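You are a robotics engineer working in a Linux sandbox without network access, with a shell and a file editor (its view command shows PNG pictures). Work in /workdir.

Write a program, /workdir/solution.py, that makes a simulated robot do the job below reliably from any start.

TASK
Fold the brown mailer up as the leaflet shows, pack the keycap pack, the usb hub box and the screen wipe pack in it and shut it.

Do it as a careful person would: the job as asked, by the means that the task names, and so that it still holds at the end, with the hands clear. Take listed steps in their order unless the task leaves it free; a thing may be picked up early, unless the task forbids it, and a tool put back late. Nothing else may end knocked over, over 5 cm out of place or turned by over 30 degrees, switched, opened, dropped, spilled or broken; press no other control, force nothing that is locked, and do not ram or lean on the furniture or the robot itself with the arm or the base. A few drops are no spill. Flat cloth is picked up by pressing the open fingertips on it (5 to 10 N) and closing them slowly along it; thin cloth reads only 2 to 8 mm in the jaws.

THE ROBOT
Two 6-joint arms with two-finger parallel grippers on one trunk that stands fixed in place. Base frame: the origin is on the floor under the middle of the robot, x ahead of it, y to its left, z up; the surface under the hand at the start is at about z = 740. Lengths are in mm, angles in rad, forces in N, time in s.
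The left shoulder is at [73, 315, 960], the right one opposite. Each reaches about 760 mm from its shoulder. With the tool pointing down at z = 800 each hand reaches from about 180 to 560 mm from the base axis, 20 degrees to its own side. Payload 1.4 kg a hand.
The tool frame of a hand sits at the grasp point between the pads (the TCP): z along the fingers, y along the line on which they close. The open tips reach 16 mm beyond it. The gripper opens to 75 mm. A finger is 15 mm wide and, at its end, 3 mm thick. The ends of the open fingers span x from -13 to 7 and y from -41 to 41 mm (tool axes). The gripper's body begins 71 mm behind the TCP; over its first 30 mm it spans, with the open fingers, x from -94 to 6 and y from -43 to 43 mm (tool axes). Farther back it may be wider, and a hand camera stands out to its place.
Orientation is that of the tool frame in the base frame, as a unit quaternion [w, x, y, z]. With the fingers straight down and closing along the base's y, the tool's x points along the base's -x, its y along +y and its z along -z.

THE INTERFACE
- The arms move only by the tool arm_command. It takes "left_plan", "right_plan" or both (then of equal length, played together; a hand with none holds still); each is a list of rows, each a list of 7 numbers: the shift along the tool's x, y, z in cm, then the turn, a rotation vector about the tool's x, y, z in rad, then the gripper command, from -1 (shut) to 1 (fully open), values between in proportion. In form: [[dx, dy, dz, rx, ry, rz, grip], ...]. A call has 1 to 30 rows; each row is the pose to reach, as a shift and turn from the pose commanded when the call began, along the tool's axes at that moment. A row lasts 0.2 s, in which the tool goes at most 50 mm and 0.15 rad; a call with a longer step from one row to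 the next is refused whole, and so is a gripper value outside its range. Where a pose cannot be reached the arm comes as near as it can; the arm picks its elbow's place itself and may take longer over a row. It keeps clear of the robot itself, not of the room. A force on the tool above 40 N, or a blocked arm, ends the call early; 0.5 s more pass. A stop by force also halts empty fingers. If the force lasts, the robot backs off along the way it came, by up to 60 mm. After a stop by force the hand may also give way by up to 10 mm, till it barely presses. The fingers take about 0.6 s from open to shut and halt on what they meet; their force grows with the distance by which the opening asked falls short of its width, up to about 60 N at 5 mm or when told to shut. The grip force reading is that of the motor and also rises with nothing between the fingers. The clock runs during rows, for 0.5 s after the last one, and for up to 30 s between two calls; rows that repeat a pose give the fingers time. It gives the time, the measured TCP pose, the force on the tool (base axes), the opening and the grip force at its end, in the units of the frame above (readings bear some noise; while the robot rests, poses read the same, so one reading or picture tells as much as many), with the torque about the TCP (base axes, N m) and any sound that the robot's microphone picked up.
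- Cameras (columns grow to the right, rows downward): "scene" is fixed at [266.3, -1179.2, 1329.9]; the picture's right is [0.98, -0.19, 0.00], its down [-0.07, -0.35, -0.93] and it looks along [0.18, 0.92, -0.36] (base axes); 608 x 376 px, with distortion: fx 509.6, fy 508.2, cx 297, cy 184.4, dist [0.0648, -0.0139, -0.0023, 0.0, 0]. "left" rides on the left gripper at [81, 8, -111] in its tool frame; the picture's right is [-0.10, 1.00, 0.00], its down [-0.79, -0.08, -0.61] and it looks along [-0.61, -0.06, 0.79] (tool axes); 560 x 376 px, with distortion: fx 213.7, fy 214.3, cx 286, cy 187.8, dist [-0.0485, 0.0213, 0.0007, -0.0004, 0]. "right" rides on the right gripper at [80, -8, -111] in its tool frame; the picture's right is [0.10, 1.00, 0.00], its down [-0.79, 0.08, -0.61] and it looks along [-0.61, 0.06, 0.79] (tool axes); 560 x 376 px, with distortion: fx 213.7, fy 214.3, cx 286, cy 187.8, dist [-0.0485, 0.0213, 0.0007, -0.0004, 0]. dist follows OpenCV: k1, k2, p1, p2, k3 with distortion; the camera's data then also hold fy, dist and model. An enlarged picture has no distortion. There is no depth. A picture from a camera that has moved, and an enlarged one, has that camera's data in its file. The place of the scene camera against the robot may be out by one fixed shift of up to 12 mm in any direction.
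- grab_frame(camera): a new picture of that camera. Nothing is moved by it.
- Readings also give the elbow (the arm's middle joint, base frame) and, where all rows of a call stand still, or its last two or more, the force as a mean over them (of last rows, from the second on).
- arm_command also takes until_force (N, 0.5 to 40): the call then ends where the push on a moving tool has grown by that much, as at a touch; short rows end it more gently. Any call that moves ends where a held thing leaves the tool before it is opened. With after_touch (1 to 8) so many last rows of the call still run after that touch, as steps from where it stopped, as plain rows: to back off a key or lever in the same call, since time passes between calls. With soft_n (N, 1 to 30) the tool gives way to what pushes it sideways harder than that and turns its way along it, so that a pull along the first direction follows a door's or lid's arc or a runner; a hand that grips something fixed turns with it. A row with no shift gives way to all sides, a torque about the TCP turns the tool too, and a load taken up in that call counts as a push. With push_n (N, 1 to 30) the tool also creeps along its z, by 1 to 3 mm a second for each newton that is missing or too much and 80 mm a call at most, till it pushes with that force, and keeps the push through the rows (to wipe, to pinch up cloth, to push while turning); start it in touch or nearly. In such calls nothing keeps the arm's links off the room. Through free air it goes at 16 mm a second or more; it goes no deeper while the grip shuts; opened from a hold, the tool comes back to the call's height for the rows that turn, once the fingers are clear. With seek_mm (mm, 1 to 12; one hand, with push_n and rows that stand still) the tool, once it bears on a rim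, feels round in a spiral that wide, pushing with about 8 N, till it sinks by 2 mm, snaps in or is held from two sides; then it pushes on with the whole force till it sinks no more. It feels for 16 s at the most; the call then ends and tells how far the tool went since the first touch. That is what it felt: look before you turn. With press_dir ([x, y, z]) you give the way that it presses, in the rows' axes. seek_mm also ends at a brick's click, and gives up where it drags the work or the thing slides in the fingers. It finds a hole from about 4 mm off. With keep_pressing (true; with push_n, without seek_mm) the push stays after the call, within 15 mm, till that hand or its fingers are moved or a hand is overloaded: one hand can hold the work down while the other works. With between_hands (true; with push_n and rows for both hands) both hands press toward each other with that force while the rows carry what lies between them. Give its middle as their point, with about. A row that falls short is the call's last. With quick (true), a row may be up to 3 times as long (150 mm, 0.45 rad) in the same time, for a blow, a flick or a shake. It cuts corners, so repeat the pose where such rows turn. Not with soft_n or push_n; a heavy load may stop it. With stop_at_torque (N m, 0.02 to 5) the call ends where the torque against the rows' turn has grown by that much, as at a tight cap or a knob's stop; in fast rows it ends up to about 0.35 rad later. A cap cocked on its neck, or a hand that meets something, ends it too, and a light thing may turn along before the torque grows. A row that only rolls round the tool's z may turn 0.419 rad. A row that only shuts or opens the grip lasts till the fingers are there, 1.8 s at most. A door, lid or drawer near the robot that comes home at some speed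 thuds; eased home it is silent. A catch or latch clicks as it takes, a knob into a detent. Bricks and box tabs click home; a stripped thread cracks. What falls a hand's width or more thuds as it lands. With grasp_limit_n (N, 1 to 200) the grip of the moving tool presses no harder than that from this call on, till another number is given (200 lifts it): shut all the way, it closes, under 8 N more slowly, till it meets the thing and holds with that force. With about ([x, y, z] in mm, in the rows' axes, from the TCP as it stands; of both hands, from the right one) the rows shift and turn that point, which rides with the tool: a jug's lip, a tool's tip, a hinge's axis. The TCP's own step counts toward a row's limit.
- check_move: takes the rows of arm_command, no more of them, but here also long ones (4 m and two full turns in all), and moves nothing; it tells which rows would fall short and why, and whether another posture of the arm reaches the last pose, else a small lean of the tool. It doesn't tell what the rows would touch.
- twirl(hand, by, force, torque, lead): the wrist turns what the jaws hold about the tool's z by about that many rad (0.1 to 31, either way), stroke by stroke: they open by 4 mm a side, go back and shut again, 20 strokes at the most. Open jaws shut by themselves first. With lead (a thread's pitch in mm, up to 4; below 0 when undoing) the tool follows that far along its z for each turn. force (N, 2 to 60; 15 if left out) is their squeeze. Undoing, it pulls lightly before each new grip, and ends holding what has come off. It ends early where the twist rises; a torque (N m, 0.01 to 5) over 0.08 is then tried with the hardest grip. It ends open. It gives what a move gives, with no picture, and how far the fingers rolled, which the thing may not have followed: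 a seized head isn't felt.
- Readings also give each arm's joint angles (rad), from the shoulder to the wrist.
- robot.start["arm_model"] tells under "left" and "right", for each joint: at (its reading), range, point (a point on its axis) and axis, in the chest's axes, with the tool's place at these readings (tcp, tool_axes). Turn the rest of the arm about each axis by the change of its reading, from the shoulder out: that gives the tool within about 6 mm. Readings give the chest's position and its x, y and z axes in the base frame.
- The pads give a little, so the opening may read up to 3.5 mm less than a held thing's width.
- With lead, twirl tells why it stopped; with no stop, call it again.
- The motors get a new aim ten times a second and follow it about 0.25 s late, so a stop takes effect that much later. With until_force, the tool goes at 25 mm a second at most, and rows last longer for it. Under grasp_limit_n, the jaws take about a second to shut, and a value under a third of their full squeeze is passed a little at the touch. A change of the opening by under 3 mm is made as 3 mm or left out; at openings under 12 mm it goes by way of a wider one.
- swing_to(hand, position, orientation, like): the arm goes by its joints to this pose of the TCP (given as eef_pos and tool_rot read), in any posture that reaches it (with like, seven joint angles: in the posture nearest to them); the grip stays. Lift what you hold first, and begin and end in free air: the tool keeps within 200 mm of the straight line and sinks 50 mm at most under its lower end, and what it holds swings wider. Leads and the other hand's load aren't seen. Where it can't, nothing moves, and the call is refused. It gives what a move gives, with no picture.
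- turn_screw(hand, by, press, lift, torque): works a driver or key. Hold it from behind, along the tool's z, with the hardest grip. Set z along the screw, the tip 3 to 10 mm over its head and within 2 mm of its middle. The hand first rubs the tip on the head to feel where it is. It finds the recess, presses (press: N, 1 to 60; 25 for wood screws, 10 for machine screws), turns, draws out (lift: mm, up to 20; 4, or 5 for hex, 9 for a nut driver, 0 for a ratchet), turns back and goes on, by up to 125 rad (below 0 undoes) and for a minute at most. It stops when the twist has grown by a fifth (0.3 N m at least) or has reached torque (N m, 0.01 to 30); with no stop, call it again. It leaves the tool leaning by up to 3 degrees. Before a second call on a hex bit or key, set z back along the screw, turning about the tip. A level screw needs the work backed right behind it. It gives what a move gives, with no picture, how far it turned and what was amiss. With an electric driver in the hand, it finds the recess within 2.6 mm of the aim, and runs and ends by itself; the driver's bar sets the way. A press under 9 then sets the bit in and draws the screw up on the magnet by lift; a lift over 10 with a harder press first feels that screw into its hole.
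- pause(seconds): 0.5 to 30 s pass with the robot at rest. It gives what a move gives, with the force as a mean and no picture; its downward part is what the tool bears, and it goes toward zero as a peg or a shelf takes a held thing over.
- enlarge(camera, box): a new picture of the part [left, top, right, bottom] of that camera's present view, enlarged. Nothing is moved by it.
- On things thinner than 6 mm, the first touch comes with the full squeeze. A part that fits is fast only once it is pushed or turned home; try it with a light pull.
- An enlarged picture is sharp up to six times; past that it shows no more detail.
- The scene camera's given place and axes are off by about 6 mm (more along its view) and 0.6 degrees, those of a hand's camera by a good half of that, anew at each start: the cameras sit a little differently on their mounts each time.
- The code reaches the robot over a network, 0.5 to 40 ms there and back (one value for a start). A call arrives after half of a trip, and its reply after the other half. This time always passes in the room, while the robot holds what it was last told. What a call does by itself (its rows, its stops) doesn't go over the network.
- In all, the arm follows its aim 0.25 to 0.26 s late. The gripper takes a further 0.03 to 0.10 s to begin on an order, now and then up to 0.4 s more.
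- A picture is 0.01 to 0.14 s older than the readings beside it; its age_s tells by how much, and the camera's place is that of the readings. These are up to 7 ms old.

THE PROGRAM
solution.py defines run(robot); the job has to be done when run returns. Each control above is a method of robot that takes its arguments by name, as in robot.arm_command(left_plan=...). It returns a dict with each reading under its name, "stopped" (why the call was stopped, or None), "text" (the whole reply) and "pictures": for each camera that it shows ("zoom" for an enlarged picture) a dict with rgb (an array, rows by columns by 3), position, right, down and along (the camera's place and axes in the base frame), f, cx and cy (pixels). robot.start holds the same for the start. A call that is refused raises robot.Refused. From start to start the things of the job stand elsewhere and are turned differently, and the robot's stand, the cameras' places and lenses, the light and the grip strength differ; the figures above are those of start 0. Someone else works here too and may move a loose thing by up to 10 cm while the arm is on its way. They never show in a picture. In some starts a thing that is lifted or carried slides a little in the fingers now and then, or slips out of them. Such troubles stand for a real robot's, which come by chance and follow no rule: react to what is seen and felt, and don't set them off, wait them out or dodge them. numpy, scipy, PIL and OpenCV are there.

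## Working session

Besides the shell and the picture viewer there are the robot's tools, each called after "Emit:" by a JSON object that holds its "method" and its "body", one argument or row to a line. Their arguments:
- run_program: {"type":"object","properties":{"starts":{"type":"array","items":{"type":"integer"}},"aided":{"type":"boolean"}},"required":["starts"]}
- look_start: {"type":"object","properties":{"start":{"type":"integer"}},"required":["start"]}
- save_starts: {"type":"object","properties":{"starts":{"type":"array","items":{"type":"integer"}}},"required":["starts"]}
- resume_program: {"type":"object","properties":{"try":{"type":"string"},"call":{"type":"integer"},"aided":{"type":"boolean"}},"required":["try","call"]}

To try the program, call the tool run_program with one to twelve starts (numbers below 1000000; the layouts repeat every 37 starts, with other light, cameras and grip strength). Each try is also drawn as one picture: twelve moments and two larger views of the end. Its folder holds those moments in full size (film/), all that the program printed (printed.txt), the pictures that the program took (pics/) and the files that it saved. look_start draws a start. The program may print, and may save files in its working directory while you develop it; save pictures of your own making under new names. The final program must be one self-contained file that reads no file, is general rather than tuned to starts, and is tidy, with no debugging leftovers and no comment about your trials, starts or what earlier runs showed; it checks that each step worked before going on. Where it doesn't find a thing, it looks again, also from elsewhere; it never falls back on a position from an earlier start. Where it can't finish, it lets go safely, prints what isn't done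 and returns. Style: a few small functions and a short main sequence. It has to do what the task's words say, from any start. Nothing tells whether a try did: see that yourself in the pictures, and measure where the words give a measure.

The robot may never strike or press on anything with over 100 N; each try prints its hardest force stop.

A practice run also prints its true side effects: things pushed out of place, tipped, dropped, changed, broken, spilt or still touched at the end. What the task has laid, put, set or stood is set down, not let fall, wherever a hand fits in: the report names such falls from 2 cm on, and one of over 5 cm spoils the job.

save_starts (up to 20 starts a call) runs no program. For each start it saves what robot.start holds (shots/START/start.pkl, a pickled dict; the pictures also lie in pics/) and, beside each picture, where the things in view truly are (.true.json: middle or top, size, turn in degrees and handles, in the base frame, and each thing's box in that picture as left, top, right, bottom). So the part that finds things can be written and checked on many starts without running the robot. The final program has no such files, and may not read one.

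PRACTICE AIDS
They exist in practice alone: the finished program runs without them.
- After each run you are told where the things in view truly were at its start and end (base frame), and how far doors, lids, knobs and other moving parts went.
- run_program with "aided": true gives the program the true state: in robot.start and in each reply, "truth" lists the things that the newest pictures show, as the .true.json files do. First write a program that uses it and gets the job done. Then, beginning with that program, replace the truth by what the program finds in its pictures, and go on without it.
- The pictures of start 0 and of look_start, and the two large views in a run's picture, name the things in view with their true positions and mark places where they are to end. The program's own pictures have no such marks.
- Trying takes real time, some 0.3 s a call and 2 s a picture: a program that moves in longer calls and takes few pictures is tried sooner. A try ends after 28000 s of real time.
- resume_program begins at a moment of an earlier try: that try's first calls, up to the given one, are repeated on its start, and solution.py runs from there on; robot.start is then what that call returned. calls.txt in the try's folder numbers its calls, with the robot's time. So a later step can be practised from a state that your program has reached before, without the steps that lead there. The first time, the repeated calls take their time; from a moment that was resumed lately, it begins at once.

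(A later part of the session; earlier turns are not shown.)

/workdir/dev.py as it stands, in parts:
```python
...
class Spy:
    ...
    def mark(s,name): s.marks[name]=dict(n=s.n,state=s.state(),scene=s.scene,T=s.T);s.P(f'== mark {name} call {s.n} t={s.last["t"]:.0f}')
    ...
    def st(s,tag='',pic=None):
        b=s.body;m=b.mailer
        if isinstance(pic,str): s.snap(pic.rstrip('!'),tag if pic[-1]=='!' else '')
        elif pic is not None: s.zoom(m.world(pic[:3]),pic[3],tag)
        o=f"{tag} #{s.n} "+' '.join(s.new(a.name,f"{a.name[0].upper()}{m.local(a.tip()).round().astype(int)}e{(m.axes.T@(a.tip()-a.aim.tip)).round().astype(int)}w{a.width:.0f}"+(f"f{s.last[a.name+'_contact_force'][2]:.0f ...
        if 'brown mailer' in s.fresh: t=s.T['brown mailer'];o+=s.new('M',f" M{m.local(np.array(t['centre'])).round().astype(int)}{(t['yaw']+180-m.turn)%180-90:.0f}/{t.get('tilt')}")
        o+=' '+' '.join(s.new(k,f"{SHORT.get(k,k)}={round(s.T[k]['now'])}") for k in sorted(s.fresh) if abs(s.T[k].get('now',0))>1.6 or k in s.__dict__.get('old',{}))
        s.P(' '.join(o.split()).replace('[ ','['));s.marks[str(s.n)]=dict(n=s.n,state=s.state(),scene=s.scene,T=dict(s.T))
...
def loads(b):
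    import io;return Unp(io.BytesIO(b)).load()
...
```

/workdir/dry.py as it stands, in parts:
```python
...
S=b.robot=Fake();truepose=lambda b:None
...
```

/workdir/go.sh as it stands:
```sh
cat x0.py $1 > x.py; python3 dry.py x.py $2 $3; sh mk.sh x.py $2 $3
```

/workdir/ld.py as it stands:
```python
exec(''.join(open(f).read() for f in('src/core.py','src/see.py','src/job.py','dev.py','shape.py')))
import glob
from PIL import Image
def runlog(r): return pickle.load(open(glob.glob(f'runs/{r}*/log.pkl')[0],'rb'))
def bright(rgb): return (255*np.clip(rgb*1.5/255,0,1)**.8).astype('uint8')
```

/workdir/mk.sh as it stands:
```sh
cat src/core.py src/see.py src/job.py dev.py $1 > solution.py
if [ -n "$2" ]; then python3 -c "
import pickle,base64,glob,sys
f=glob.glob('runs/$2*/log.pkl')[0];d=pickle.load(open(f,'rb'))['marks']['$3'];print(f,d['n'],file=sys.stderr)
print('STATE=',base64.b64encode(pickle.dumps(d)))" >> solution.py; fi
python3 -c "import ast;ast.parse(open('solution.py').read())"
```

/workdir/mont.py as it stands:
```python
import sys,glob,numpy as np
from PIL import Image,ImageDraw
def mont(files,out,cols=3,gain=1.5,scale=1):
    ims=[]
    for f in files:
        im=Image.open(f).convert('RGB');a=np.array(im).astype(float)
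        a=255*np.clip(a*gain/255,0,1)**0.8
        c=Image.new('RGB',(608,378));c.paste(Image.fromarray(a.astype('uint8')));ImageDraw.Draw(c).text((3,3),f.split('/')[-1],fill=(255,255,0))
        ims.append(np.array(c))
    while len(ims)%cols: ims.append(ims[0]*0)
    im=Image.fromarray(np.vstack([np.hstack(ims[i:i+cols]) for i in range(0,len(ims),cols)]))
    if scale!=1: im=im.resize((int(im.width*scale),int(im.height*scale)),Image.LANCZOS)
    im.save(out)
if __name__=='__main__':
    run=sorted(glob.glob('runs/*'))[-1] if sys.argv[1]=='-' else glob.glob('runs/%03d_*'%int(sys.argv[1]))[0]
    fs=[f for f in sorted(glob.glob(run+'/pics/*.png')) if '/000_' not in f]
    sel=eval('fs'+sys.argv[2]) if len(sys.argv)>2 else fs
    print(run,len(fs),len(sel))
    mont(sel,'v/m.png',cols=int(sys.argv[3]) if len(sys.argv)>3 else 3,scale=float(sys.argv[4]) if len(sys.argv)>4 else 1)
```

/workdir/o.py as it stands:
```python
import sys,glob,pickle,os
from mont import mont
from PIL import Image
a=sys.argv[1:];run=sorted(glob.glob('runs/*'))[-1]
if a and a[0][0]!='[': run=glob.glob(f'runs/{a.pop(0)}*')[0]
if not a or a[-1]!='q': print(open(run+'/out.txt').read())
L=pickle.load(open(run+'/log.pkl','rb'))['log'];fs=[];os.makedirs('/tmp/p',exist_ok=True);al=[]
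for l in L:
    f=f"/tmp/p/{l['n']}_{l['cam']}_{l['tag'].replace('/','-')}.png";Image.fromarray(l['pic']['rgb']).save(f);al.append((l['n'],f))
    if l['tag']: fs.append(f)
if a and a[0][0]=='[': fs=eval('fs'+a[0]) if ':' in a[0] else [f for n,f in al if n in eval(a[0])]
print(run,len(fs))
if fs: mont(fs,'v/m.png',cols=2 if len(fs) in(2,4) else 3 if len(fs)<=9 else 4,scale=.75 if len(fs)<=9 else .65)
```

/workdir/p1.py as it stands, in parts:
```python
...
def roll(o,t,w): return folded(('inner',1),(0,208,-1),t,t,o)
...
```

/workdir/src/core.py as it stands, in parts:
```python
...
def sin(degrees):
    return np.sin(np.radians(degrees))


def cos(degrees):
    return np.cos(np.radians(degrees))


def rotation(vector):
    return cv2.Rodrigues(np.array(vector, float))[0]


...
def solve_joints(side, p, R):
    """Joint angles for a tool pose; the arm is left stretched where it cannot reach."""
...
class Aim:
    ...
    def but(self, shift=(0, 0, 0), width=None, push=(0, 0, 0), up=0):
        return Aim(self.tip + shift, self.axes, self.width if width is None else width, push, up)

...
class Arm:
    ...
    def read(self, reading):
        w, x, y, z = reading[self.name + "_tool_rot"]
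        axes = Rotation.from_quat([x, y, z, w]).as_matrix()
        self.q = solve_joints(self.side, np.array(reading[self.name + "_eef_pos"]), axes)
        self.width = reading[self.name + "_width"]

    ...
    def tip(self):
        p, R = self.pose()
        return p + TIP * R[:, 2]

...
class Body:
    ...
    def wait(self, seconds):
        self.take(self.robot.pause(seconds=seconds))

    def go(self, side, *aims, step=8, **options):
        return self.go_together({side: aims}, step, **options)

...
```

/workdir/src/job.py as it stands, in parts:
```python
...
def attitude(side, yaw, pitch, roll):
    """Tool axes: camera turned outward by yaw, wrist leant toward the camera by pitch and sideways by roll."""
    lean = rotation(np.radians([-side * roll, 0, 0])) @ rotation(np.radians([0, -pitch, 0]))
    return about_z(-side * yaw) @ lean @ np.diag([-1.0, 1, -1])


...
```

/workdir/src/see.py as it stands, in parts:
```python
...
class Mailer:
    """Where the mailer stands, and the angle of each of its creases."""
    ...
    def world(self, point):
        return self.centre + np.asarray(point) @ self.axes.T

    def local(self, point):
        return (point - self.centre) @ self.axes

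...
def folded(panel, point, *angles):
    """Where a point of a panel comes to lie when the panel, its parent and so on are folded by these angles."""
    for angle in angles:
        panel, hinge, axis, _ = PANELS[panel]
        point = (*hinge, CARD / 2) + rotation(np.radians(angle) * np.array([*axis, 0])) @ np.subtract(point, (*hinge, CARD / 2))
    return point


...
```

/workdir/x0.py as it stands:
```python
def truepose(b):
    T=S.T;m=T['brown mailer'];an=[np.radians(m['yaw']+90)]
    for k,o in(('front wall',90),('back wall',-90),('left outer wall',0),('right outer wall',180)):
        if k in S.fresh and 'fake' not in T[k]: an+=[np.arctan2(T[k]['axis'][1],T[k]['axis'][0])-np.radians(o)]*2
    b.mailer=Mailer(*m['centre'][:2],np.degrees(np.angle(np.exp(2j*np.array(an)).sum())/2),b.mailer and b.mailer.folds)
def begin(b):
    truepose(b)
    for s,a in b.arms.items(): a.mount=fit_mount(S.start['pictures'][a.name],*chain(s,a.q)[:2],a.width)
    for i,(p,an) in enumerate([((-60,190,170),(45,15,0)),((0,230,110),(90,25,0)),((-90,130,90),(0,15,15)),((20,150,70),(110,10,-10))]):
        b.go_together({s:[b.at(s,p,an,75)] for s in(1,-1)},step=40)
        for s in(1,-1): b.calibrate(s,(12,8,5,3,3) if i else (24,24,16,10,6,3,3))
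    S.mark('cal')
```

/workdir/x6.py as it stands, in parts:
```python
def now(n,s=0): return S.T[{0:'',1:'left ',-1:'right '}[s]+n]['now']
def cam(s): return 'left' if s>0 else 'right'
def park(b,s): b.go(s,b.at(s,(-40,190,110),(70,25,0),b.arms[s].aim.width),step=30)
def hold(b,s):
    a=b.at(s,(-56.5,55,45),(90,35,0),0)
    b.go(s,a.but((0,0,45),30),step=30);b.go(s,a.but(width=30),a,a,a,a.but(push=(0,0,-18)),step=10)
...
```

View /workdir/start0/pics/000_scene.png

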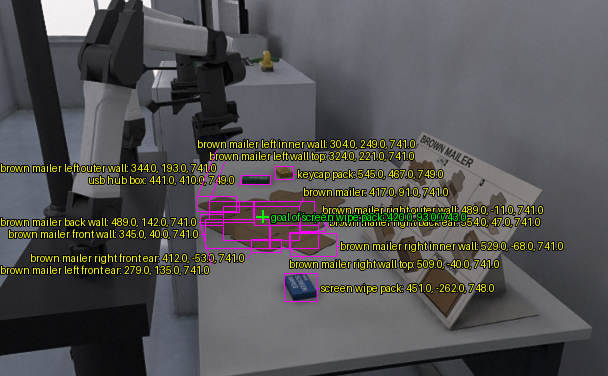

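```bash
cd /workdir && sed -n 1,17p x6.py > xa.py && cat >> xa.py <<'EOF'
def wall(b,s):
    at=b.at;z=4.5
    def L(A,R=0,T=0,r=63.4,up=0): return at(s,(-5,160+r*cos(A),z+up+r*sin(A)),(0,30,8+A/3),50,(0,-R*cos(A)-T*sin(A),T*cos(A)-R*sin(A)),1)
    b.go(s,L(0,r=74,up=25),step=30)
    b.go(s,L(0,r=71),L(0,0,-2,71),step=6);S.st('down');z+=(b.arms[s].tip()-b.arms[s].aim.tip)[2]
    b.go(s,L(0,0,-1,71),L(0,2,-1),L(0,4,-1),L(0,4,-1),L(0,4,0),step=6);S.st('in')
    b.go(s,L(8,4,1),L(20,4,1),L(35,4,1.5),L(50,4,1.8),L(60,4,1.8),step=4);S.st('lifted',cam(s));b.wait(3)
    b.go(s,L(45,2,1),L(35,0,0),L(30,0,0,78),step=5);S.st('rest',cam(s)+'!')
    o,t=now('outer wall',s),now('wall top',s)+now('inner wall',s)
    if 'DRY' in globals(): o,t=2,20
    ov=min(18,folded(('inner',1),(0,224.5,0),0,t,o)[2]-5)
    def H(A,R=1,T=1,out=0):
        mu=max(90-27,A+t);e=folded(('inner',1),(-5,224.5,0),0,t,A)+[0,out,0]
        return at(s,e-ov*np.array([0,cos(mu),sin(mu)])+[0,3,0],(0,35,38),0,(0,-R*cos(A)-T*sin(A),T*cos(A)-R*sin(A)))
    b.go(s,H(o+10,0,0,22),H(o,0,0,15),step=15);b.go(s,H(o,0,0),H(o,1,0),step=5);S.st('hook')
    for A in(15,30,45): b.go(s,H(A),step=6);S.st(f'H{A}')
    def P(v,z,roll,w,f,fv=0,fz=0,pitch=40,u=5): return at(s,(u,v,z),(0,pitch,roll),w,(0,fv,fz),f)
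    for v,z,r,w,fv,fz in((120,92,30,75,-1,0),(80,100,20,75,-1,-.5),(55,90,18,75,-1,-1.5),(42,68,15,75,0,-2),(46,45,8,54,1,-1.5),(50,25,3,48,1,0),(58,13,0,40,0,0)):
        b.go(s,P(v,z,r,w,-1,fv,fz,u=np.interp(z,[25,88],[12,5])),step=6);S.st(f'P{v}')
    def Q(z,w,f=0): return P(89.8-w/8,z,0,w,0,0,0,44,16).but(push=(0,0,-f),up=63)
    b.go(s,P(70,13,0,27,-1,u=12),P(80,14,0,16,-1,u=12),Q(22,16),step=4);S.st('squeeze')
    for g in(8,8,12):
        t=b.go(s,*[Q(21,0)]*8,grasp_limit_n=g);S.st('shut')
        t+=b.go(s,Q(17,0,4),Q(16,0,10),*[Q(15,0,17)]*2);S.st('press')
        t+=b.go(s,*[Q(15,18,17)]*3,*[Q(13,18,22)]*3,grasp_limit_n=200);S.st('open')
        b.go(s,Q(16,18,8),Q(21,16))
        if 'click' in t: break
    b.go(s,Q(21,30),Q(40,30));S.st('done')
    for k in('outer','top','inner','front ear','back ear'): b.mailer.folds[k,s]=90
def grip(b,s):
    a=b.at(s,(0,89.8,38),(0,35,0),0);b.go(s,a.but(width=30),a,a,a,a.but(push=(0,0,-15)))
def ungrip(b,s):
    a=b.arms[s].aim;b.go(s,a.but(),a.but(width=30),a.but(width=30),a.but((-20,0,50),30),step=10);park(b,s)
EOF
cat > x8.py <<'EOF'
def test(b):
    ungrip(b,1);S.st('free','left');truepose(b);hold(b,1);S.st('held');wall(b,-1);S.st('end',[0,0,60,120])
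EOF
sed -i 's/^cat x0.py \$1/cat x0.py xa.py $1/' go.sh; cat go.sh; sh go.sh x8.py 046 204
```

```text
cat x0.py xa.py $1 > x.py; python3 dry.py x.py $2 $3; sh mk.sh x.py $2 $3
[255, 62] 9 {'panel': (-1.0, 'finger', ('top', 1), 1, 0)}runs/046_start14/log.pkl 204
```

Emit:
{"method": "resume_program", "body": {
  "try": "046_start14",
  "call": 204,
  "aided": true
}}

```text
start 14: the program ran to its end; ended at 562 s after 31 calls; force stops 1, the hardest at 65 N; side effects: parcel front is still touched; parcel right roll is still touched; picture: runs/047_start14/film.png
truly, at the start (base frame, mm): brown mailer middle [391.0, -1.0, 741.0], turned -85.0 degrees; keycap pack middle [450.0, 319.0, 749.0], turned -15.0 degrees; brown mailer inside top [395.0, -1.0, 743.0], turned -85.0 degrees; usb hub box middle [552.0, 203.0, 749.0], turned -135.0 degrees; screen wipe pack middle [459.0, -332.0, 748.0], turned -82.0 degrees; brown mailer right front ear middle [314.0, -123.0, 741.0], turned to -0.0 degrees (shut 90.0, open 0.0); brown mailer right outer wall middle [402.0, -126.0, 741.0], turned to -0.0 degrees (shut 90.0, open 0.0); brown mailer front wall middle [304.0, -9.0, 741.0], turned to -0.0 degrees (shut 90.0, open 0.0); brown mailer right wall top middle [404.0, -161.0, 741.0], turned to 0.0 degrees (shut 90.0, open 0.0); brown mailer right inner wall middle [407.0, -195.0, 741.0], turned to 0.0 degrees (shut 90.0, open 0.0); brown mailer right back ear middle [487.0, -109.0, 741.0], turned to 0.0 degrees (shut 90.0, open 0.0); brown mailer back wall middle [479.0, 6.0, 741.0], turned to -0.0 degrees (shut 90.0, open 0.0); brown mailer left front ear middle [295.0, 106.0, 741.0], turned to -0.0 degrees (shut 90.0, open 0.0); brown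 mailer left outer wall middle [381.0, 123.0, 741.0], turned to -0.0 degrees (shut 90.0, open 0.0); brown mailer right lid wing middle [574.0, -92.0, 741.0], turned to 0.0 degrees (shut 90.0, open 0.0); brown mailer left wall top middle [378.0, 158.0, 741.0], turned to 0.0 degrees (shut 90.0, open 0.0)
truly, at the end (base frame, mm): brown mailer middle [387.0, -7.0, 741.0], turned -84.0 degrees; keycap pack middle [450.0, 319.0, 749.0], turned -15.0 degrees; usb hub box middle [552.0, 203.0, 749.0], turned -135.0 degrees; screen wipe pack middle [459.0, -332.0, 748.0], turned -82.0 degrees; brown mailer right outer wall middle [397.0, -99.0, 773.0], turned to 90.4 degrees (shut 90.0, open 0.0); brown mailer right inner wall middle [397.0, -92.0, 776.0], turned to 109.6 degrees (shut 90.0, open 0.0); brown mailer right back ear middle [430.0, -93.0, 773.0], turned to 89.9 degrees (shut 90.0, open 0.0); brown mailer right front ear middle [366.0, -100.0, 772.0], turned to 89.9 degrees (shut 90.0, open 0.0); brown mailer right wall top middle [397.0, -96.0, 806.0], turned to 69.1 degrees (shut 90.0, open 0.0); brown mailer left wall top middle [377.0, 83.0, 805.0], turned to 90.1 degrees (shut 90.0, open 0.0); brown mailer left inner wall middle [378.0, 79.0, 774.0], turned to 89.3 degrees (shut 90.0, open 0.0); brown mailer front wall middle [331.0, -13.0, 773.0], turned to 90.3 degrees (shut 90.0, open 0.0); brown mailer left outer wall middle [377.0, 86.0, 773.0], turned to 89.6 degrees (shut 90.0, open 0.0); brown mailer back wall middle [445.0, -1.0, 773.0], turned to 87.7 degrees (shut 90.0, open 0.0); brown mailer right lid wing middle [459.0, -105.0, 860.0], turned to 0.0 degrees (shut 90.0, open 0.0); brown mailer left lid wing middle [436.0, 104.0, 860.0], turned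 to 1.4 degrees (shut 90.0, open 0.0)
truly, parts that move: brown mailer right front ear turns from 90 (shut) to 0 (open) degrees: -0 at the start, -0 to 148.8 on the way, 89.9 at the end; brown mailer right outer wall turns from 90 (shut) to 0 (open) degrees: -0 at the start, -0 to 90.4 on the way, 90.4 at the end; brown mailer front wall turns from 90 (shut) to 0 (open) degrees: -0 at the start, -0 to 91.2 on the way, 90.3 at the end; brown mailer right wall top turns from 90 (shut) to 0 (open) degrees: 0 at the start, -0.3 to 98.3 on the way, 69.1 at the end; brown mailer right inner wall turns from 90 (shut) to 0 (open) degrees: 0 at the start, 0 to 109.6 on the way, 109.6 at the end; brown mailer right back ear turns from 90 (shut) to 0 (open) degrees: 0 at the start, 0 to 142.7 on the way, 89.9 at the end; brown mailer back wall turns from 90 (shut) to 0 (open) degrees: -0 at the start, -0 to 88.2 on the way, 87.7 at the end; brown mailer left front ear turns from 90 (shut) to 0 (open) degrees: -0 at the start, -0 to 92.3 on the way, 89.5 at the end
```

```bash
cd /workdir && python3 o.py
```

```text
free #207 L[-35 187 109]e[5 -3 -1]w30 R[-40 -192 111]e[0 -2 1]w0 M[1 0 1]0/0 B=88 F=90 lbe=90 lfe=90 li=89 lo=90 lt=90 rfe=89
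held #209 L[-62 52 46]e[-5 -3 1]w2f25 R[-41 -192 111]e[0 -2 1]w0 M[-3 -3 2]-1/0
down #211 L[-61 51 46]e[-5 -4 1]w2 R[-8 -210 8]e[-3 -4 0]w50f9 rbe=85
in #212 R[-8 -207 7]e[-3 -8 -1]w50 M[-3 -4 2]-1/0
lifted #214 L[-61 51 46]e[-4 -4 1]w2 R[-8 -180 67]e[-3 -11 -4]w50 ri=17 rt=35
rest #217 R[-6 -205 50]e[-1 -1 -1]w50 ri=5 rt=18
hook #219 R[-8 -218 6]e[-3 -3 -4]w0
H15 #220 R[-7 -205 41]e[-2 -1 -1]w0 ri=9 ro=8 rt=26
H30 #221 R[-7 -186 69]e[-2 0 -1]w0 ri=11 ro=20 rt=30
H45 #222 R[-8 -164 89]e[-3 -2 -3]w0 ri=12 ro=34 rt=33
P120 #223 R[4 -151 75]e[-1 2 2]w74 rbe=87 ri=11 ro=66 rt=31
P80 #224 R[3 -115 87]e[-2 0 0]w74 rbe=90 rfe=90 ri=9 ro=90 rt=27
P55 #225 R[4 -96 76]e[-1 -5 -3]w74 ri=15 rt=55
P42 #226 R[5 -83 54]e[-2 -4 -4]w74 ri=14 rt=87
P46 #227 R[7 -75 38]e[-3 -2 -3]w54 rbe=89 rfe=89 ri=27 ro=88 rt=98
P50 #228 R[11 -75 24]e[-1 -1 0]w48 ri=42 ro=89
P58 #229 L[-60 51 46]e[-4 -4 1]w2 R[14 -80 15]e[2 -2 2]w41 ri=53
STOPPED 230 stopped in row 5 (right hand): the held thing left the tool; the commanded pose is now the measured one
squeeze #231 L[-61 52 43]e[-5 -3 -2]w2f25 R[14 -91 19]e[-2 -3 -3]w14 M[-2 -4 2]-1/0 rbe=90 rfe=90 ri=106 ro=90 rt=69
shut #232 L[-61 52 43]e[-5 -3 -2]w2 R[14 -94 19]e[-2 -4 -2]w9 M[-2 -4 2]-1/1 ri=108 rt=72
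press #233 L[-60 51 43]e[-4 -4 -2]w2 R[13 -95 17]e[-3 -5 2]w9f26 M[-2 -4 1]-1/0
STOPPED 234 stopped in row 2 (right hand): the force on the tool passed its limit at 65 N (the readings are from after the stop); the commanded pose is now the measured one
   ! 234 stops so far: 1, the hardest at 65 N
  File "solution.py", line 603, in wall
    t+=b.go(s,*[Q(15,18,17)]*3,*[Q(13,18,22)]*3,grasp_limit_n=200);S.st('open')
       ~~~~^^^^^^^^^^^^^^^^^^^^^^^^^^^^^^^^^^^^^^^^^^^^^^^^^^^^^^^
  File "solution.py", line 234, in go
    return self.go_together({side: aims}, step, **options)
           ~~~~~~~~~~~~~~~~^^^^^^^^^^^^^^^^^^^^^^^^^^^^^^^
  File "solution.py", line 246, in go_together
    return self.play({arm: [arm.advance(aim) for aim in paths[side][1:]]
           ~~~~~~~~~^^^^^^^^^^^^^^^^^^^^^^^^^^^^^^^^^^^^^^^^^^^^^^^^^^^^
                      for side, arm in self.arms.items() if side in paths}, options)
                      ^^^^^^^^^^^^^^^^^^^^^^^^^^^^^^^^^^^^^^^^^^^^^^^^^^^^^^^^^^^^^^
  File "solution.py", line 264, in play
    raise Trouble(reply["stopped"] or "a move fell short")
sol.Trouble: stopped in row 2 (right hand): the force on the tool passed its limit at 65 N (the readings are from after the stop); the commanded pose is now the measured one

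fail #235 L[-57 49 49]e[-1 -6 4]w2 R[15 -94 17]e[-1 -7 4]w18 ri=110 rt=69

runs/047_start14 2
```

```bash
cd /workdir && cat > x8.py <<'EOF'
def fine(s,tag=''): S.P('     ',tag,[now(k,s) for k in('outer wall','wall top','inner wall')],S.last.get(cam(s)+'_finger_force'),S.last.get(cam(s)+'_width'),S.body.mailer.local(S.body.arms[s].tip()) if 'DRY' not in globals() else 0,S.last.get(cam(s)+'_contact_force'))
def test(b):
    s=-1;S.st('',cam(s));truepose(b)
    def Q(z,w,f=0): return b.at(s,(16,89.8-max(0,w-10)/4,z),(0,44,0),w).but(push=(0,0,-f),up=63)
    for w in(11,10.2,9.5,8.8):
        t=b.go(s,*[Q(22,w)]*4);fine(s,f'w{w}')
        for f in(4,10,16,22):
            t+=b.go(s,Q(15,w,f-3),Q(15,w,f),step=3);fine(s,f'f{f}')
            if 'click' in t: break
        b.go(s,Q(16,w,8),Q(22,w),*[Q(22,16)]*2)
        if 'click' in t: break
    b.go(s,Q(21,30),Q(40,30));S.st('done')
    for k in('outer','top','inner','front ear','back ear'): b.mailer.folds[k,s]=90
    S.mark('walls')
EOF
sh go.sh x8.py 047 231
```

```text
runs/047_start14/log.pkl 231
```

Emit:
{"method": "resume_program", "body": {
  "try": "047_start14",
  "call": 231,
  "aided": true
}}

```text
start 14: the program ran to its end; ended at 564 s after 5 calls; force stops 0; side effects: parcel front is still touched; picture: runs/048_start14/film.png
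truly, at the start (base frame, mm): brown mailer middle [391.0, -1.0, 741.0], turned -85.0 degrees; keycap pack middle [450.0, 319.0, 749.0], turned -15.0 degrees; brown mailer inside top [395.0, -1.0, 743.0], turned -85.0 degrees; usb hub box middle [552.0, 203.0, 749.0], turned -135.0 degrees; screen wipe pack middle [459.0, -332.0, 748.0], turned -82.0 degrees; brown mailer right front ear middle [314.0, -123.0, 741.0], turned to -0.0 degrees (shut 90.0, open 0.0); brown mailer right outer wall middle [402.0, -126.0, 741.0], turned to -0.0 degrees (shut 90.0, open 0.0); brown mailer front wall middle [304.0, -9.0, 741.0], turned to -0.0 degrees (shut 90.0, open 0.0); brown mailer right wall top middle [404.0, -161.0, 741.0], turned to 0.0 degrees (shut 90.0, open 0.0); brown mailer right inner wall middle [407.0, -195.0, 741.0], turned to 0.0 degrees (shut 90.0, open 0.0); brown mailer right back ear middle [487.0, -109.0, 741.0], turned to 0.0 degrees (shut 90.0, open 0.0); brown mailer back wall middle [479.0, 6.0, 741.0], turned to -0.0 degrees (shut 90.0, open 0.0); brown mailer left front ear middle [295.0, 106.0, 741.0], turned to -0.0 degrees (shut 90.0, open 0.0); brown mailer left outer wall middle [381.0, 123.0, 741.0], turned to -0.0 degrees (shut 90.0, open 0.0); brown mailer right lid wing middle [574.0, -92.0, 741.0], turned to 0.0 degrees (shut 90.0, open 0.0); brown mailer left wall top middle [378.0, 158.0, 741.0], turned to 0.0 degrees (shut 90.0, open 0.0)
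truly, at the end (base frame, mm): brown mailer middle [387.0, -7.0, 742.0], turned -84.0 degrees; keycap pack middle [450.0, 319.0, 749.0], turned -15.0 degrees; usb hub box middle [552.0, 203.0, 749.0], turned -135.0 degrees; screen wipe pack middle [459.0, -332.0, 748.0], turned -82.0 degrees; brown mailer right wall top middle [396.0, -97.0, 805.0], turned to 80.9 degrees (shut 90.0, open 0.0); brown mailer right inner wall middle [396.0, -93.0, 775.0], turned to 98.3 degrees (shut 90.0, open 0.0); brown mailer right outer wall middle [396.0, -100.0, 773.0], turned to 89.6 degrees (shut 90.0, open 0.0); brown mailer right back ear middle [428.0, -94.0, 772.0], turned to 89.5 degrees (shut 90.0, open 0.0); brown mailer right front ear middle [365.0, -100.0, 772.0], turned to 89.5 degrees (shut 90.0, open 0.0); brown mailer left front ear middle [346.0, 79.0, 772.0], turned to 89.5 degrees (shut 90.0, open 0.0); brown mailer left wall top middle [377.0, 82.0, 805.0], turned to 90.1 degrees (shut 90.0, open 0.0); brown mailer left inner wall middle [378.0, 79.0, 774.0], turned to 89.3 degrees (shut 90.0, open 0.0); brown mailer front wall middle [331.0, -13.0, 773.0], turned to 90.3 degrees (shut 90.0, open 0.0); brown mailer left outer wall middle [377.0, 86.0, 773.0], turned to 89.6 degrees (shut 90.0, open 0.0); brown mailer right lid wing middle [455.0, -106.0, 860.0], turned to 0.0 degrees (shut 90.0, open 0.0); brown mailer back wall middle [443.0, -2.0, 773.0], turned to 89.3 degrees (shut 90.0, open 0.0)
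truly, parts that move: brown mailer right front ear turns from 90 (shut) to 0 (open) degrees: -0 at the start, -0 to 90 on the way, 89.5 at the end; brown mailer right outer wall turns from 90 (shut) to 0 (open) degrees: -0 at the start, -0 to 90.4 on the way, 89.6 at the end; brown mailer front wall turns from 90 (shut) to 0 (open) degrees: -0 at the start, -0 to 90.5 on the way, 90.3 at the end; brown mailer right wall top turns from 90 (shut) to 0 (open) degrees: 0 at the start, -0.3 to 98.3 on the way, 80.9 at the end; brown mailer right inner wall turns from 90 (shut) to 0 (open) degrees: 0 at the start, 0 to 105.8 on the way, 98.3 at the end; brown mailer right back ear turns from 90 (shut) to 0 (open) degrees: 0 at the start, 0 to 90 on the way, 89.5 at the end; brown mailer back wall turns from 90 (shut) to 0 (open) degrees: -0 at the start, -0 to 89.3 on the way, 89.3 at the end; brown mailer left front ear turns from 90 (shut) to 0 (open) degrees: -0 at the start, -0 to 89.5 on the way, 89.5 at the end
```

```bash
cd /workdir && python3 o.py
```

```text
#232 L[-61 52 43]e[-5 -3 -2]w2 R[14 -91 19]e[-2 -3 -3]w14 M[-2 -4 2]-1/0 B=88 F=90 lfe=90 li=89 lo=90 lt=90 rbe=90 rfe=90 ri=106 ro=90 rt=69
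      w11 [89.7, 77.2, 102.0] 0.2 10.5 [ 18.2 -89.7  24.8] [3.4, 4.5, -4.5]
   ! 234 heard: click, click
      f4 [89.7, 80.8, 98.7] 0.1 10.8 [ 17.7 -90.4  15.8] [-0.9, 0.6, 7.2]
done #236 L[-59 55 43]e[-4 -3 -2]w2 R[16 -86 41]e[0 -1 1]w30 M[0 0 2]-0/0 B=89 ri=98 rt=81
== mark walls call 236 t=564

runs/048_start14 0
```

```bash
cd /workdir
python3 - <<'EOF'
s=open('xa.py').read()
i=s.index("    def Q(z,w,f=0)");j=s.index("    b.go(s,Q(21,30),Q(40,30))")
s=s[:i]+"""    def Q(z,w,f=0): return at(s,(16,89.8-max(0,w-10)/4,z),(0,44,0),w).but(push=(0,0,-f),up=63)
    b.go(s,P(70,13,0,27,-1,u=12),P(80,14,0,16,-1,u=12),Q(22,16),step=4);S.st('squeeze')
    for w in(11,10.2,9.5):
        t=b.go(s,*[Q(22,w)]*4,*[Q(15,w,f) for f in(0,3,6,9,12,15,18,18)],Q(16,w,8),Q(22,w),*[Q(22,16)]*2,step=3);S.st('press')
        if 'click' in t: break
"""+s[j:]
open('xa.py','w').write(s)
EOF
cat > x8.py <<'EOF'
def fine(s,tag=''): S.P('     ',tag,[now(k,s) for k in('outer wall','wall top','inner wall')],S.last.get(cam(s)+'_finger_force'),S.last.get(cam(s)+'_width'),S.body.mailer.local(S.body.arms[s].tip()) if 'DRY' not in globals() else 0,S.last.get(cam(s)+'_contact_force'))
def tuck(b,s,top=115):
    B=89;L=2
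    def K(T,w=0,v=58,L=L):
        a=b.at(s,folded('tuck',(229.5+18,v,1.5),T,L,B),(90,70,0),w);a.axes=rotation(b.mailer.axes@[0,-np.radians(T+L+B-90),0])@a.axes;return a
    b.go(s,b.at(s,(0,150,170),(90,60,0),40),K(0,40,110),step=30);b.go(s,K(0,40),K(0),K(0),K(0));S.st('pinch',[20,0,120,130])
    for T in(40,80,top): b.go(s,*[K(t) for t in np.linspace(T-30,T,4)]);S.st(f'T{T}')
    b.wait(5);S.st('dwelt',[20,0,120,130])
    b.go(s,*[K(t) for t in np.linspace(top,.55*top,5)],K(.55*top,30),K(.55*top,30),K(.55*top,30,110));S.st('rel');b.mailer.folds['tuck']=.55*top
def wing(b,s,gap=17):
    B=89;L=2;an=(90,65,0)
    def W(e,T=0,d=36): return b.at(s,folded(('wing',1),(119.6+48,82.3+d,-2.5),e,L,B),an,50,(-T*cos(e),-T*sin(e),0),-1)
    def C(w): return b.at(s,folded('lid',(119.6+48,52,0),L,B),an,w,finger=1)
    b.go(s,b.at(s,(60,165,170),an,50),W(-20,0,75),step=30);b.go(s,W(-25));S.st('behind')
    for e in(20,55,90,125): b.go(s,W(e-17,2),W(e,2),step=6);S.st(f'e{e}')
    b.go(s,C(35),C(25),C(gap),C(gap),step=6);S.st('squeeze',[20,0,120,130]);b.wait(10)
    b.go(s,C(25),C(35),W(125,1),W(105,.5),W(80),W(60,0,60),step=8);S.st('rel');b.mailer.folds['wing',s]=92
    b.go(s,b.at(s,(30,170,125),an,50),step=20);S.st('out',cam(s)+'!')
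def test(b):
    s=-1;b.mailer.folds.update(back=89,lid=2)
    def Q(z,w,f=0): return b.at(s,(16,89.8-max(0,w-10)/4,z),(0,44,0),w).but(push=(0,0,-f),up=63)
    b.go(s,*[Q(22,11)]*4)
    for f in(4,8,12,16,20): b.go(s,Q(15,11,f-3),Q(15,11,f),step=3);fine(s,f'f{f}')
    b.go(s,Q(16,11,8),Q(22,11),Q(22,30),Q(22,30),Q(40,30));S.st('done');ungrip(b,s)
    tuck(b,s);wing(b,s);S.mark('wing1')
EOF
sh go.sh x8.py 048 walls
```

```text
[255, 81] 6 {'panel': (0.0, 'finger', ('outer', -1), -1, 2)}
[255, 82] 4 {'panel': (0.0, 'finger', ('outer', -1), -1, 0)}
[255, 83] 7 {'panel': (0.0, 'finger', ('outer', -1), -1, 0)}Traceback (most recent call last):
  File "/workdir/dry.py", line 55, in <module>
    DRY=True;test(b)
             ~~~~^^^
  File "x", line 84, in test
  File "x", line 66, in tuck
  File "<string>", line 234, in go
  File "<string>", line 245, in go_together
sol.Trouble: the right arm does not reach
runs/048_start14/log.pkl 236
```

```bash
cd /workdir && cat > p2.py <<'EOF'
from ld import *
s=-1
for pose in((385,0,3),(370,0,-5)):
  m=Mailer(*pose)
  for pitch in(60,75,85):
   for dy in(0,10,-10):
    o=[]
    for T in(-20,0,40,80,100,115):
        R=rotation(m.axes@[0,-np.radians(T),0])@m.axes@attitude(s,90,pitch,dy);p=m.world(folded('tuck',(247.5,s*58,1.5),T,0,90))-16*R[:,2]
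        q=solve_joints(s,p,R);o.append(f"{np.degrees(q[2:]).round().astype(int).tolist()}")
    print(pose,pitch,dy,*o)
EOF
python3 p2.py
```

```text
(385, 0, 3) 60 0 [-26, 71, 62, -67] [3, 40, 58, -66] [44, -16, 48, -71] [65, -85, 41, -86] [60, -117, 41, -94] [52, -132, 43, -101]
(385, 0, 3) 60 10 [-43, 89, 64, -69] [-9, 55, 60, -66] [36, -2, 50, -69] [63, -68, 42, -81] [64, -103, 40, -90] [57, -123, 41, -96]
(385, 0, 3) 60 -10 [-11, 56, 60, -66] [13, 27, 55, -66] [51, -31, 46, -74] [64, -101, 40, -90] [56, -127, 42, -99] [45, -138, 44, -104]
(385, 0, 3) 75 0 [-7, 48, 76, -59] [13, 21, 73, -60] [43, -29, 67, -69] [57, -83, 63, -86] [54, -107, 63, -94] [48, -120, 64, -101]
(385, 0, 3) 75 10 [-17, 62, 77, -59] [5, 34, 74, -59] [38, -17, 68, -66] [56, -70, 64, -81] [56, -97, 63, -90] [52, -112, 64, -97]
(385, 0, 3) 75 -10 [3, 35, 74, -59] [21, 9, 71, -62] [48, -41, 66, -73] [57, -95, 63, -90] [51, -116, 64, -99] [44, -127, 65, -105]
(385, 0, 3) 85 0 [14, -2, 83, -25] [25, -16, 82, -36] [43, -47, 78, -59] [51, -83, 77, -84] [49, -98, 77, -96] [45, -107, 77, -106]
(385, 0, 3) 85 10 [10, 4, 84, -20] [20, -9, 82, -31] [39, -40, 79, -53] [50, -75, 77, -77] [50, -91, 77, -90] [47, -102, 77, -99]
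(385, 0, 3) 85 -10 [19, -8, 83, -31] [29, -22, 81, -42] [45, -55, 78, -65] [50, -90, 77, -90] [47, -104, 77, -103] [42, -112, 78, -112]
(370, 0, -5) 60 0 [-1, 47, 61, -51] [20, 23, 54, -52] [54, -25, 38, -63] [72, -92, 26, -84] [67, -124, 26, -96] [59, -138, 29, -105]
(370, 0, -5) 60 10 [-11, 60, 64, -52] [11, 34, 57, -51] [47, -12, 41, -59] [71, -74, 28, -78] [71, -111, 26, -90] [64, -130, 27, -99]
(370, 0, -5) 60 -10 [9, 35, 58, -52] [28, 12, 50, -54] [60, -38, 34, -67] [71, -109, 26, -90] [63, -134, 28, -102] [52, -143, 32, -111]
(370, 0, -5) 75 0 [19, 12, 73, -33] [32, -5, 68, -40] [56, -43, 57, -59] [67, -93, 51, -84] [64, -115, 51, -96] [58, -126, 53, -106]
(370, 0, -5) 75 10 [13, 20, 75, -30] [27, 3, 70, -36] [51, -34, 60, -54] [66, -81, 52, -77] [66, -106, 51, -90] [62, -120, 52, -100]
(370, 0, -5) 75 -10 [25, 4, 70, -37] [38, -14, 65, -45] [60, -54, 55, -65] [67, -104, 51, -90] [61, -123, 52, -103] [54, -131, 54, -112]
(370, 0, -5) 85 0 [35, -39, 77, -1] [42, -44, 74, -18] [55, -64, 69, -50] [62, -93, 66, -82] [60, -106, 66, -98] [56, -113, 67, -110]
(370, 0, -5) 85 10 [32, -39, 78, 9] [39, -41, 76, -10] [53, -59, 70, -42] [61, -87, 66, -74] [61, -101, 66, -90] [58, -109, 66, -102]
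(370, 0, -5) 85 -10 [37, -41, 76, -10] [44, -47, 73, -27] [57, -70, 68, -58] [61, -99, 66, -90] [58, -110, 66, -106] [54, -116, 68, -118]
```

```bash
cd /workdir && python3 - <<'EOF'
s=open('x8.py').read()
s=s.replace("""    def K(T,w=0,v=58,L=L):
        a=""","""    def K(T,w=0,v=58,L=None):
        L=np.interp(T,[0,30,top],[2,0,72-top]) if L is None else L
        a=""").replace("(90,70,0),w);a.axes","(90,65,0),w);a.axes")
s=s.replace("K(.55*top,30),K(.55*top,30),K(.55*top,30,110))","K(.55*top,30),K(.55*top,30),K(.55*top,30,120))").replace("b.mailer.folds['tuck']=.55*top","b.mailer.folds.update(tuck=.55*top,lid=-15 if 'DRY' in globals() else now('lid'))")
s=s.replace("B=89;L=2;an=","B=89;L=b.mailer.folds['lid'];an=").replace("b.go(s,b.at(s,(60,165,170),an,50),","b.go(s,b.at(s,(80,165,170),an,50),")
s=s.replace(".55*top,30,120));S.st('rel')",".55*top,30,120));S.st('rel',[20,0,120,130])")
open('x8.py','w').write(s)
EOF
sh go.sh x8.py 048 walls
```

```text
[255, 82] 6 {'panel': (0.0, 'finger', ('outer', -1), -1, 2)}
[255, 83] 4 {'panel': (0.0, 'finger', ('outer', -1), -1, 0)}
[255, 84] 7 {'panel': (0.0, 'finger', ('outer', -1), -1, 0)}
[255, 66] 10 {'panel': (3.0, 'finger', 'tuck', -1, 7)}
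[255, 67] 8 {'panel': (3.0, 'finger', 'tuck', -1, 2)}
[255, 69] 19 {'panel': (-3.0, 'rail', ('wing', -1), -1, 0)}
[255, 74] 7 {'room-1': (-0.0, [-0.01, 0.89, -0.52, 1.54, 1.1, -1.84])}
[255, 75] 5 {'panel': (0.0, 'finger', ('wing', -1), -1, 0)}
[255, 76] 7 {'panel': (-3.0, 'rail', ('wing', -1), -1, 2)}
[255, 77] 13 {'panel': (-3.0, 'rail', ('wing', -1), -1, 2)}runs/048_start14/log.pkl 236
```

```bash
cd /workdir && sed -i 's/an=(90,65,0)/an=(84,60,0)/' x8.py && sh go.sh x8.py 048 walls | grep -v "outer"
```

```text
[255, 66] 10 {'panel': (3.0, 'finger', 'tuck', -1, 7)}
[255, 67] 8 {'panel': (3.0, 'finger', 'tuck', -1, 2)}
[255, 69] 19 {'panel': (-3.0, 'rail', ('wing', -1), -1, 0)}
[255, 74] 5 {'panel': (-1.0, 'finger', ('wing', -1), -1, 4)}
[255, 75] 5 {'panel': (-1.0, 'finger', ('wing', -1), -1, 0)}
[255, 76] 7 {'panel': (-2.0, 'rail', ('wing', -1), -1, 3)}
[255, 77] 13 {'panel': (-1.0, 'finger', 'tuck', -1, 0)}runs/048_start14/log.pkl 236
```

Emit:
{"method": "resume_program", "body": {
  "try": "048_start14",
  "call": 236,
  "aided": true
}}

```text
start 14: the program ran to its end; ended at 624 s after 31 calls; force stops 0; side effects: parcel front is still touched; picture: runs/049_start14/film.png
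truly, at the start (base frame, mm): brown mailer middle [391.0, -1.0, 741.0], turned -85.0 degrees; keycap pack middle [450.0, 319.0, 749.0], turned -15.0 degrees; brown mailer inside top [395.0, -1.0, 743.0], turned -85.0 degrees; usb hub box middle [552.0, 203.0, 749.0], turned -135.0 degrees; screen wipe pack middle [459.0, -332.0, 748.0], turned -82.0 degrees; brown mailer right front ear middle [314.0, -123.0, 741.0], turned to -0.0 degrees (shut 90.0, open 0.0); brown mailer right outer wall middle [402.0, -126.0, 741.0], turned to -0.0 degrees (shut 90.0, open 0.0); brown mailer front wall middle [304.0, -9.0, 741.0], turned to -0.0 degrees (shut 90.0, open 0.0); brown mailer right wall top middle [404.0, -161.0, 741.0], turned to 0.0 degrees (shut 90.0, open 0.0); brown mailer right inner wall middle [407.0, -195.0, 741.0], turned to 0.0 degrees (shut 90.0, open 0.0); brown mailer right back ear middle [487.0, -109.0, 741.0], turned to 0.0 degrees (shut 90.0, open 0.0); brown mailer back wall middle [479.0, 6.0, 741.0], turned to -0.0 degrees (shut 90.0, open 0.0); brown mailer left front ear middle [295.0, 106.0, 741.0], turned to -0.0 degrees (shut 90.0, open 0.0); brown mailer left outer wall middle [381.0, 123.0, 741.0], turned to -0.0 degrees (shut 90.0, open 0.0); brown mailer right lid wing middle [574.0, -92.0, 741.0], turned to 0.0 degrees (shut 90.0, open 0.0); brown mailer left wall top middle [378.0, 158.0, 741.0], turned to 0.0 degrees (shut 90.0, open 0.0)
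truly, at the end (base frame, mm): brown mailer middle [389.0, -7.0, 742.0], turned -83.0 degrees; keycap pack middle [450.0, 319.0, 749.0], turned -15.0 degrees; usb hub box middle [552.0, 203.0, 749.0], turned -135.0 degrees; screen wipe pack middle [459.0, -332.0, 748.0], turned -82.0 degrees; brown mailer left wall top middle [378.0, 83.0, 805.0], turned to 90.0 degrees (shut 90.0, open 0.0); brown mailer left inner wall middle [378.0, 79.0, 774.0], turned to 89.3 degrees (shut 90.0, open 0.0); brown mailer front wall middle [333.0, -14.0, 773.0], turned to 90.4 degrees (shut 90.0, open 0.0); brown mailer left outer wall middle [377.0, 86.0, 773.0], turned to 89.6 degrees (shut 90.0, open 0.0); brown mailer left back ear middle [409.0, 86.0, 772.0], turned to 89.5 degrees (shut 90.0, open 0.0); brown mailer right lid wing middle [447.0, -77.0, 864.0], turned to 102.4 degrees (shut 90.0, open 0.0); brown mailer right wall top middle [401.0, -96.0, 805.0], turned to 90.1 degrees (shut 90.0, open 0.0); brown mailer back wall middle [445.0, 0.0, 773.0], turned to 90.0 degrees (shut 90.0, open 0.0); brown mailer right outer wall middle [401.0, -100.0, 773.0], turned to 89.6 degrees (shut 90.0, open 0.0); brown mailer right back ear middle [432.0, -92.0, 772.0], turned to 89.5 degrees (shut 90.0, open 0.0); brown mailer right inner wall middle [400.0, -93.0, 774.0], turned to 89.2 degrees (shut 90.0, open 0.0); brown mailer left lid wing middle [445.0, 106.0, 858.0], turned to 1.3 degrees (shut 90.0, open 0.0)
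truly, parts that move: brown mailer right front ear turns from 90 (shut) to 0 (open) degrees: -0 at the start, -0 to 90 on the way, 89.5 at the end; brown mailer right outer wall turns from 90 (shut) to 0 (open) degrees: -0 at the start, -0 to 90.4 on the way, 89.6 at the end; brown mailer front wall turns from 90 (shut) to 0 (open) degrees: -0 at the start, -0 to 90.5 on the way, 90.4 at the end; brown mailer right wall top turns from 90 (shut) to 0 (open) degrees: 0 at the start, 0 to 90.2 on the way, 90.1 at the end; brown mailer right inner wall turns from 90 (shut) to 0 (open) degrees: 0 at the start, 0 to 105.8 on the way, 89.2 at the end; brown mailer right back ear turns from 90 (shut) to 0 (open) degrees: 0 at the start, 0 to 90 on the way, 89.5 at the end; brown mailer back wall turns from 90 (shut) to 0 (open) degrees: -0 at the start, -0 to 90.9 on the way, 90 at the end; brown mailer left front ear turns from 90 (shut) to 0 (open) degrees: -0 at the start, -0 to -0 on the way, -0 at the end
```

```bash
cd /workdir && python3 o.py
```

```text
      f4 [89.7, 81.5, 97.8] 0.2 10.8 [ 13.6 -90.5  14.9] [-1.3, 1.4, 10.8]
      f8 [89.7, 81.9, 97.4] 0.8 10.8 [ 13.4 -90.8  14.6] [-1.3, 1.7, 12.4]
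      f12 [89.6, 85.5, 93.8] 0.2 10.8 [ 13.  -91.   13.8] [-2.0, -0.7, 18.7]
      f16 [89.5, 88.9, 90.5] 0.0 10.8 [ 12.8 -91.7  13. ] [-2.3, 1.0, 20.7]
      f20 [89.5, 90.2, 89.2] 0.1 10.8 [ 11.4 -92.3  12.1] [-2.1, -0.3, 24.4]
done #243 L[-58 54 44]e[-4 -4 -1]w2 R[16 -86 41]e[0 -1 1]w30 M[0 -1 2]-0/0 B=89 F=90 li=89 lo=90 lt=90 rbe=90 rfe=90 ri=89 ro=90 rt=90
pinch #248 R[55 -59 191]e[0 -1 -1]w2 lbe=90
T40 #249 R[55 -59 190]e[-4 -1 1]w2 M[0 -1 1]-0/0 B=88 Lid=-2 T=34
T80 #250 R[92 -57 176]e[0 1 2]w2 M[1 0 1]1/0 B=84 Lid=-17 T=75
T115 #251 L[-58 54 44]e[-3 -4 -1]w2 R[117 -57 155]e[0 1 5]w2 Lid=-34 T=110
dwelt #253 L[-58 54 44]e[-3 -5 -1]w2 R[117 -58 155]e[0 0 5]w2
rel #255 L[-58 53 44]e[-3 -5 -1]w2 R[80 -120 183]e[1 0 1]w30 M[1 0 2]1/0 B=89 Lid=-17 T=64
behind #257 R[120 -130 102]e[4 -14 -2]w50 M[2 0 2]1/0 rw=-3
e20 #258 R[91 -131 106]e[1 -11 -7]w50 B=91 Lid=-9 rw=11
e55 #259 R[68 -114 112]e[-4 -5 -6]w50 Lid=-14 rw=48
e90 #260 R[69 -95 118]e[6 -6 -4]w50 Lid=-12 rw=74
e125 #261 R[71 -69 121]e[3 -2 1]w50 B=90 Lid=-18 rw=121
squeeze #263 L[-57 53 44]e[-3 -5 -1]w2 R[73 -67 113]e[7 -16 3]w15 M[2 0 1]1/0 Lid=-11 rw=171
rel #265 R[50 -119 125]e[0 -1 -1]w50 M[2 0 2]1/0 Lid=-15 rw=102
out #267 L[-57 53 44]e[-2 -5 -1]w2 R[31 -172 126]e[1 -2 1]w50
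== mark wing1 call 267 t=624

runs/049_start14 5
```

View /workdir/v/m.png

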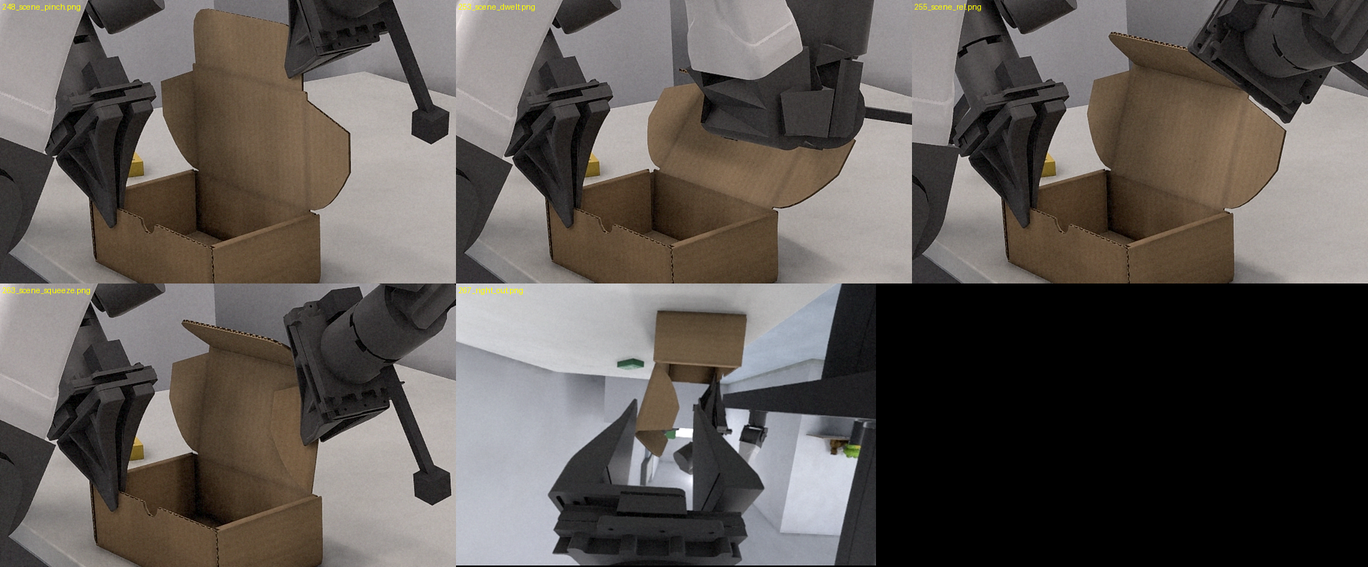

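```bash
cd /workdir
cat > p2.py <<'EOF'
from ld import *
M=runlog('049')['marks']
for n in('257','258','259','260','261','263','265'):
    a=loads(M[n]['state'])['arms'][-1];print(n,np.degrees(a.q),np.degrees(a.wanted),np.degrees(a.command))
EOF
python3 p2.py
```

```text
257 [  5.8  50.1 -16.9  49.7  56.9 -76.9] [  6.9  49.8 -16.   48.7  58.4 -76. ] [  7.5  47.6 -15.   47.3  57.2 -75.3]
258 [  5.7  44.2  -7.6  47.9  56.5 -76.9] [  6.3  43.5  -6.6  46.5  58.5 -77.1] [  6.4  41.5  -5.2  47.   58.3 -76.3]
259 [  7.9  39.1  -0.   43.7  56.4 -74.5] [  7.8  38.7   0.5  41.7  58.2 -74.2] [  9.   36.7   1.8  41.4  58.  -73. ]
260 [ 10.4  36.3   4.3  35.5  56.  -69.8] [ 10.6  36.    4.8  35.6  57.6 -69. ] [ 11.8  33.9   5.8  34.1  57.5 -68.1]
261 [ 13.6  36.3   4.4  30.9  55.9 -64.1] [ 13.4  36.4   4.9  30.8  56.7 -63.8] [ 14.5  37.9   3.5  28.1  56.2 -63.3]
263 [ 14.1  36.5   6.2  26.6  54.6 -60.2] [ 15.7  37.    6.9  24.9  55.9 -60. ] [ 15.1  38.6   5.8  26.2  55.6 -60.8]
265 [  6.3  34.4   6.   43.   58.4 -76.4] [  6.5  34.2   6.3  42.6  58.5 -76.7] [  5.9  32.2   7.3  43.8  59.6 -77.4]
```

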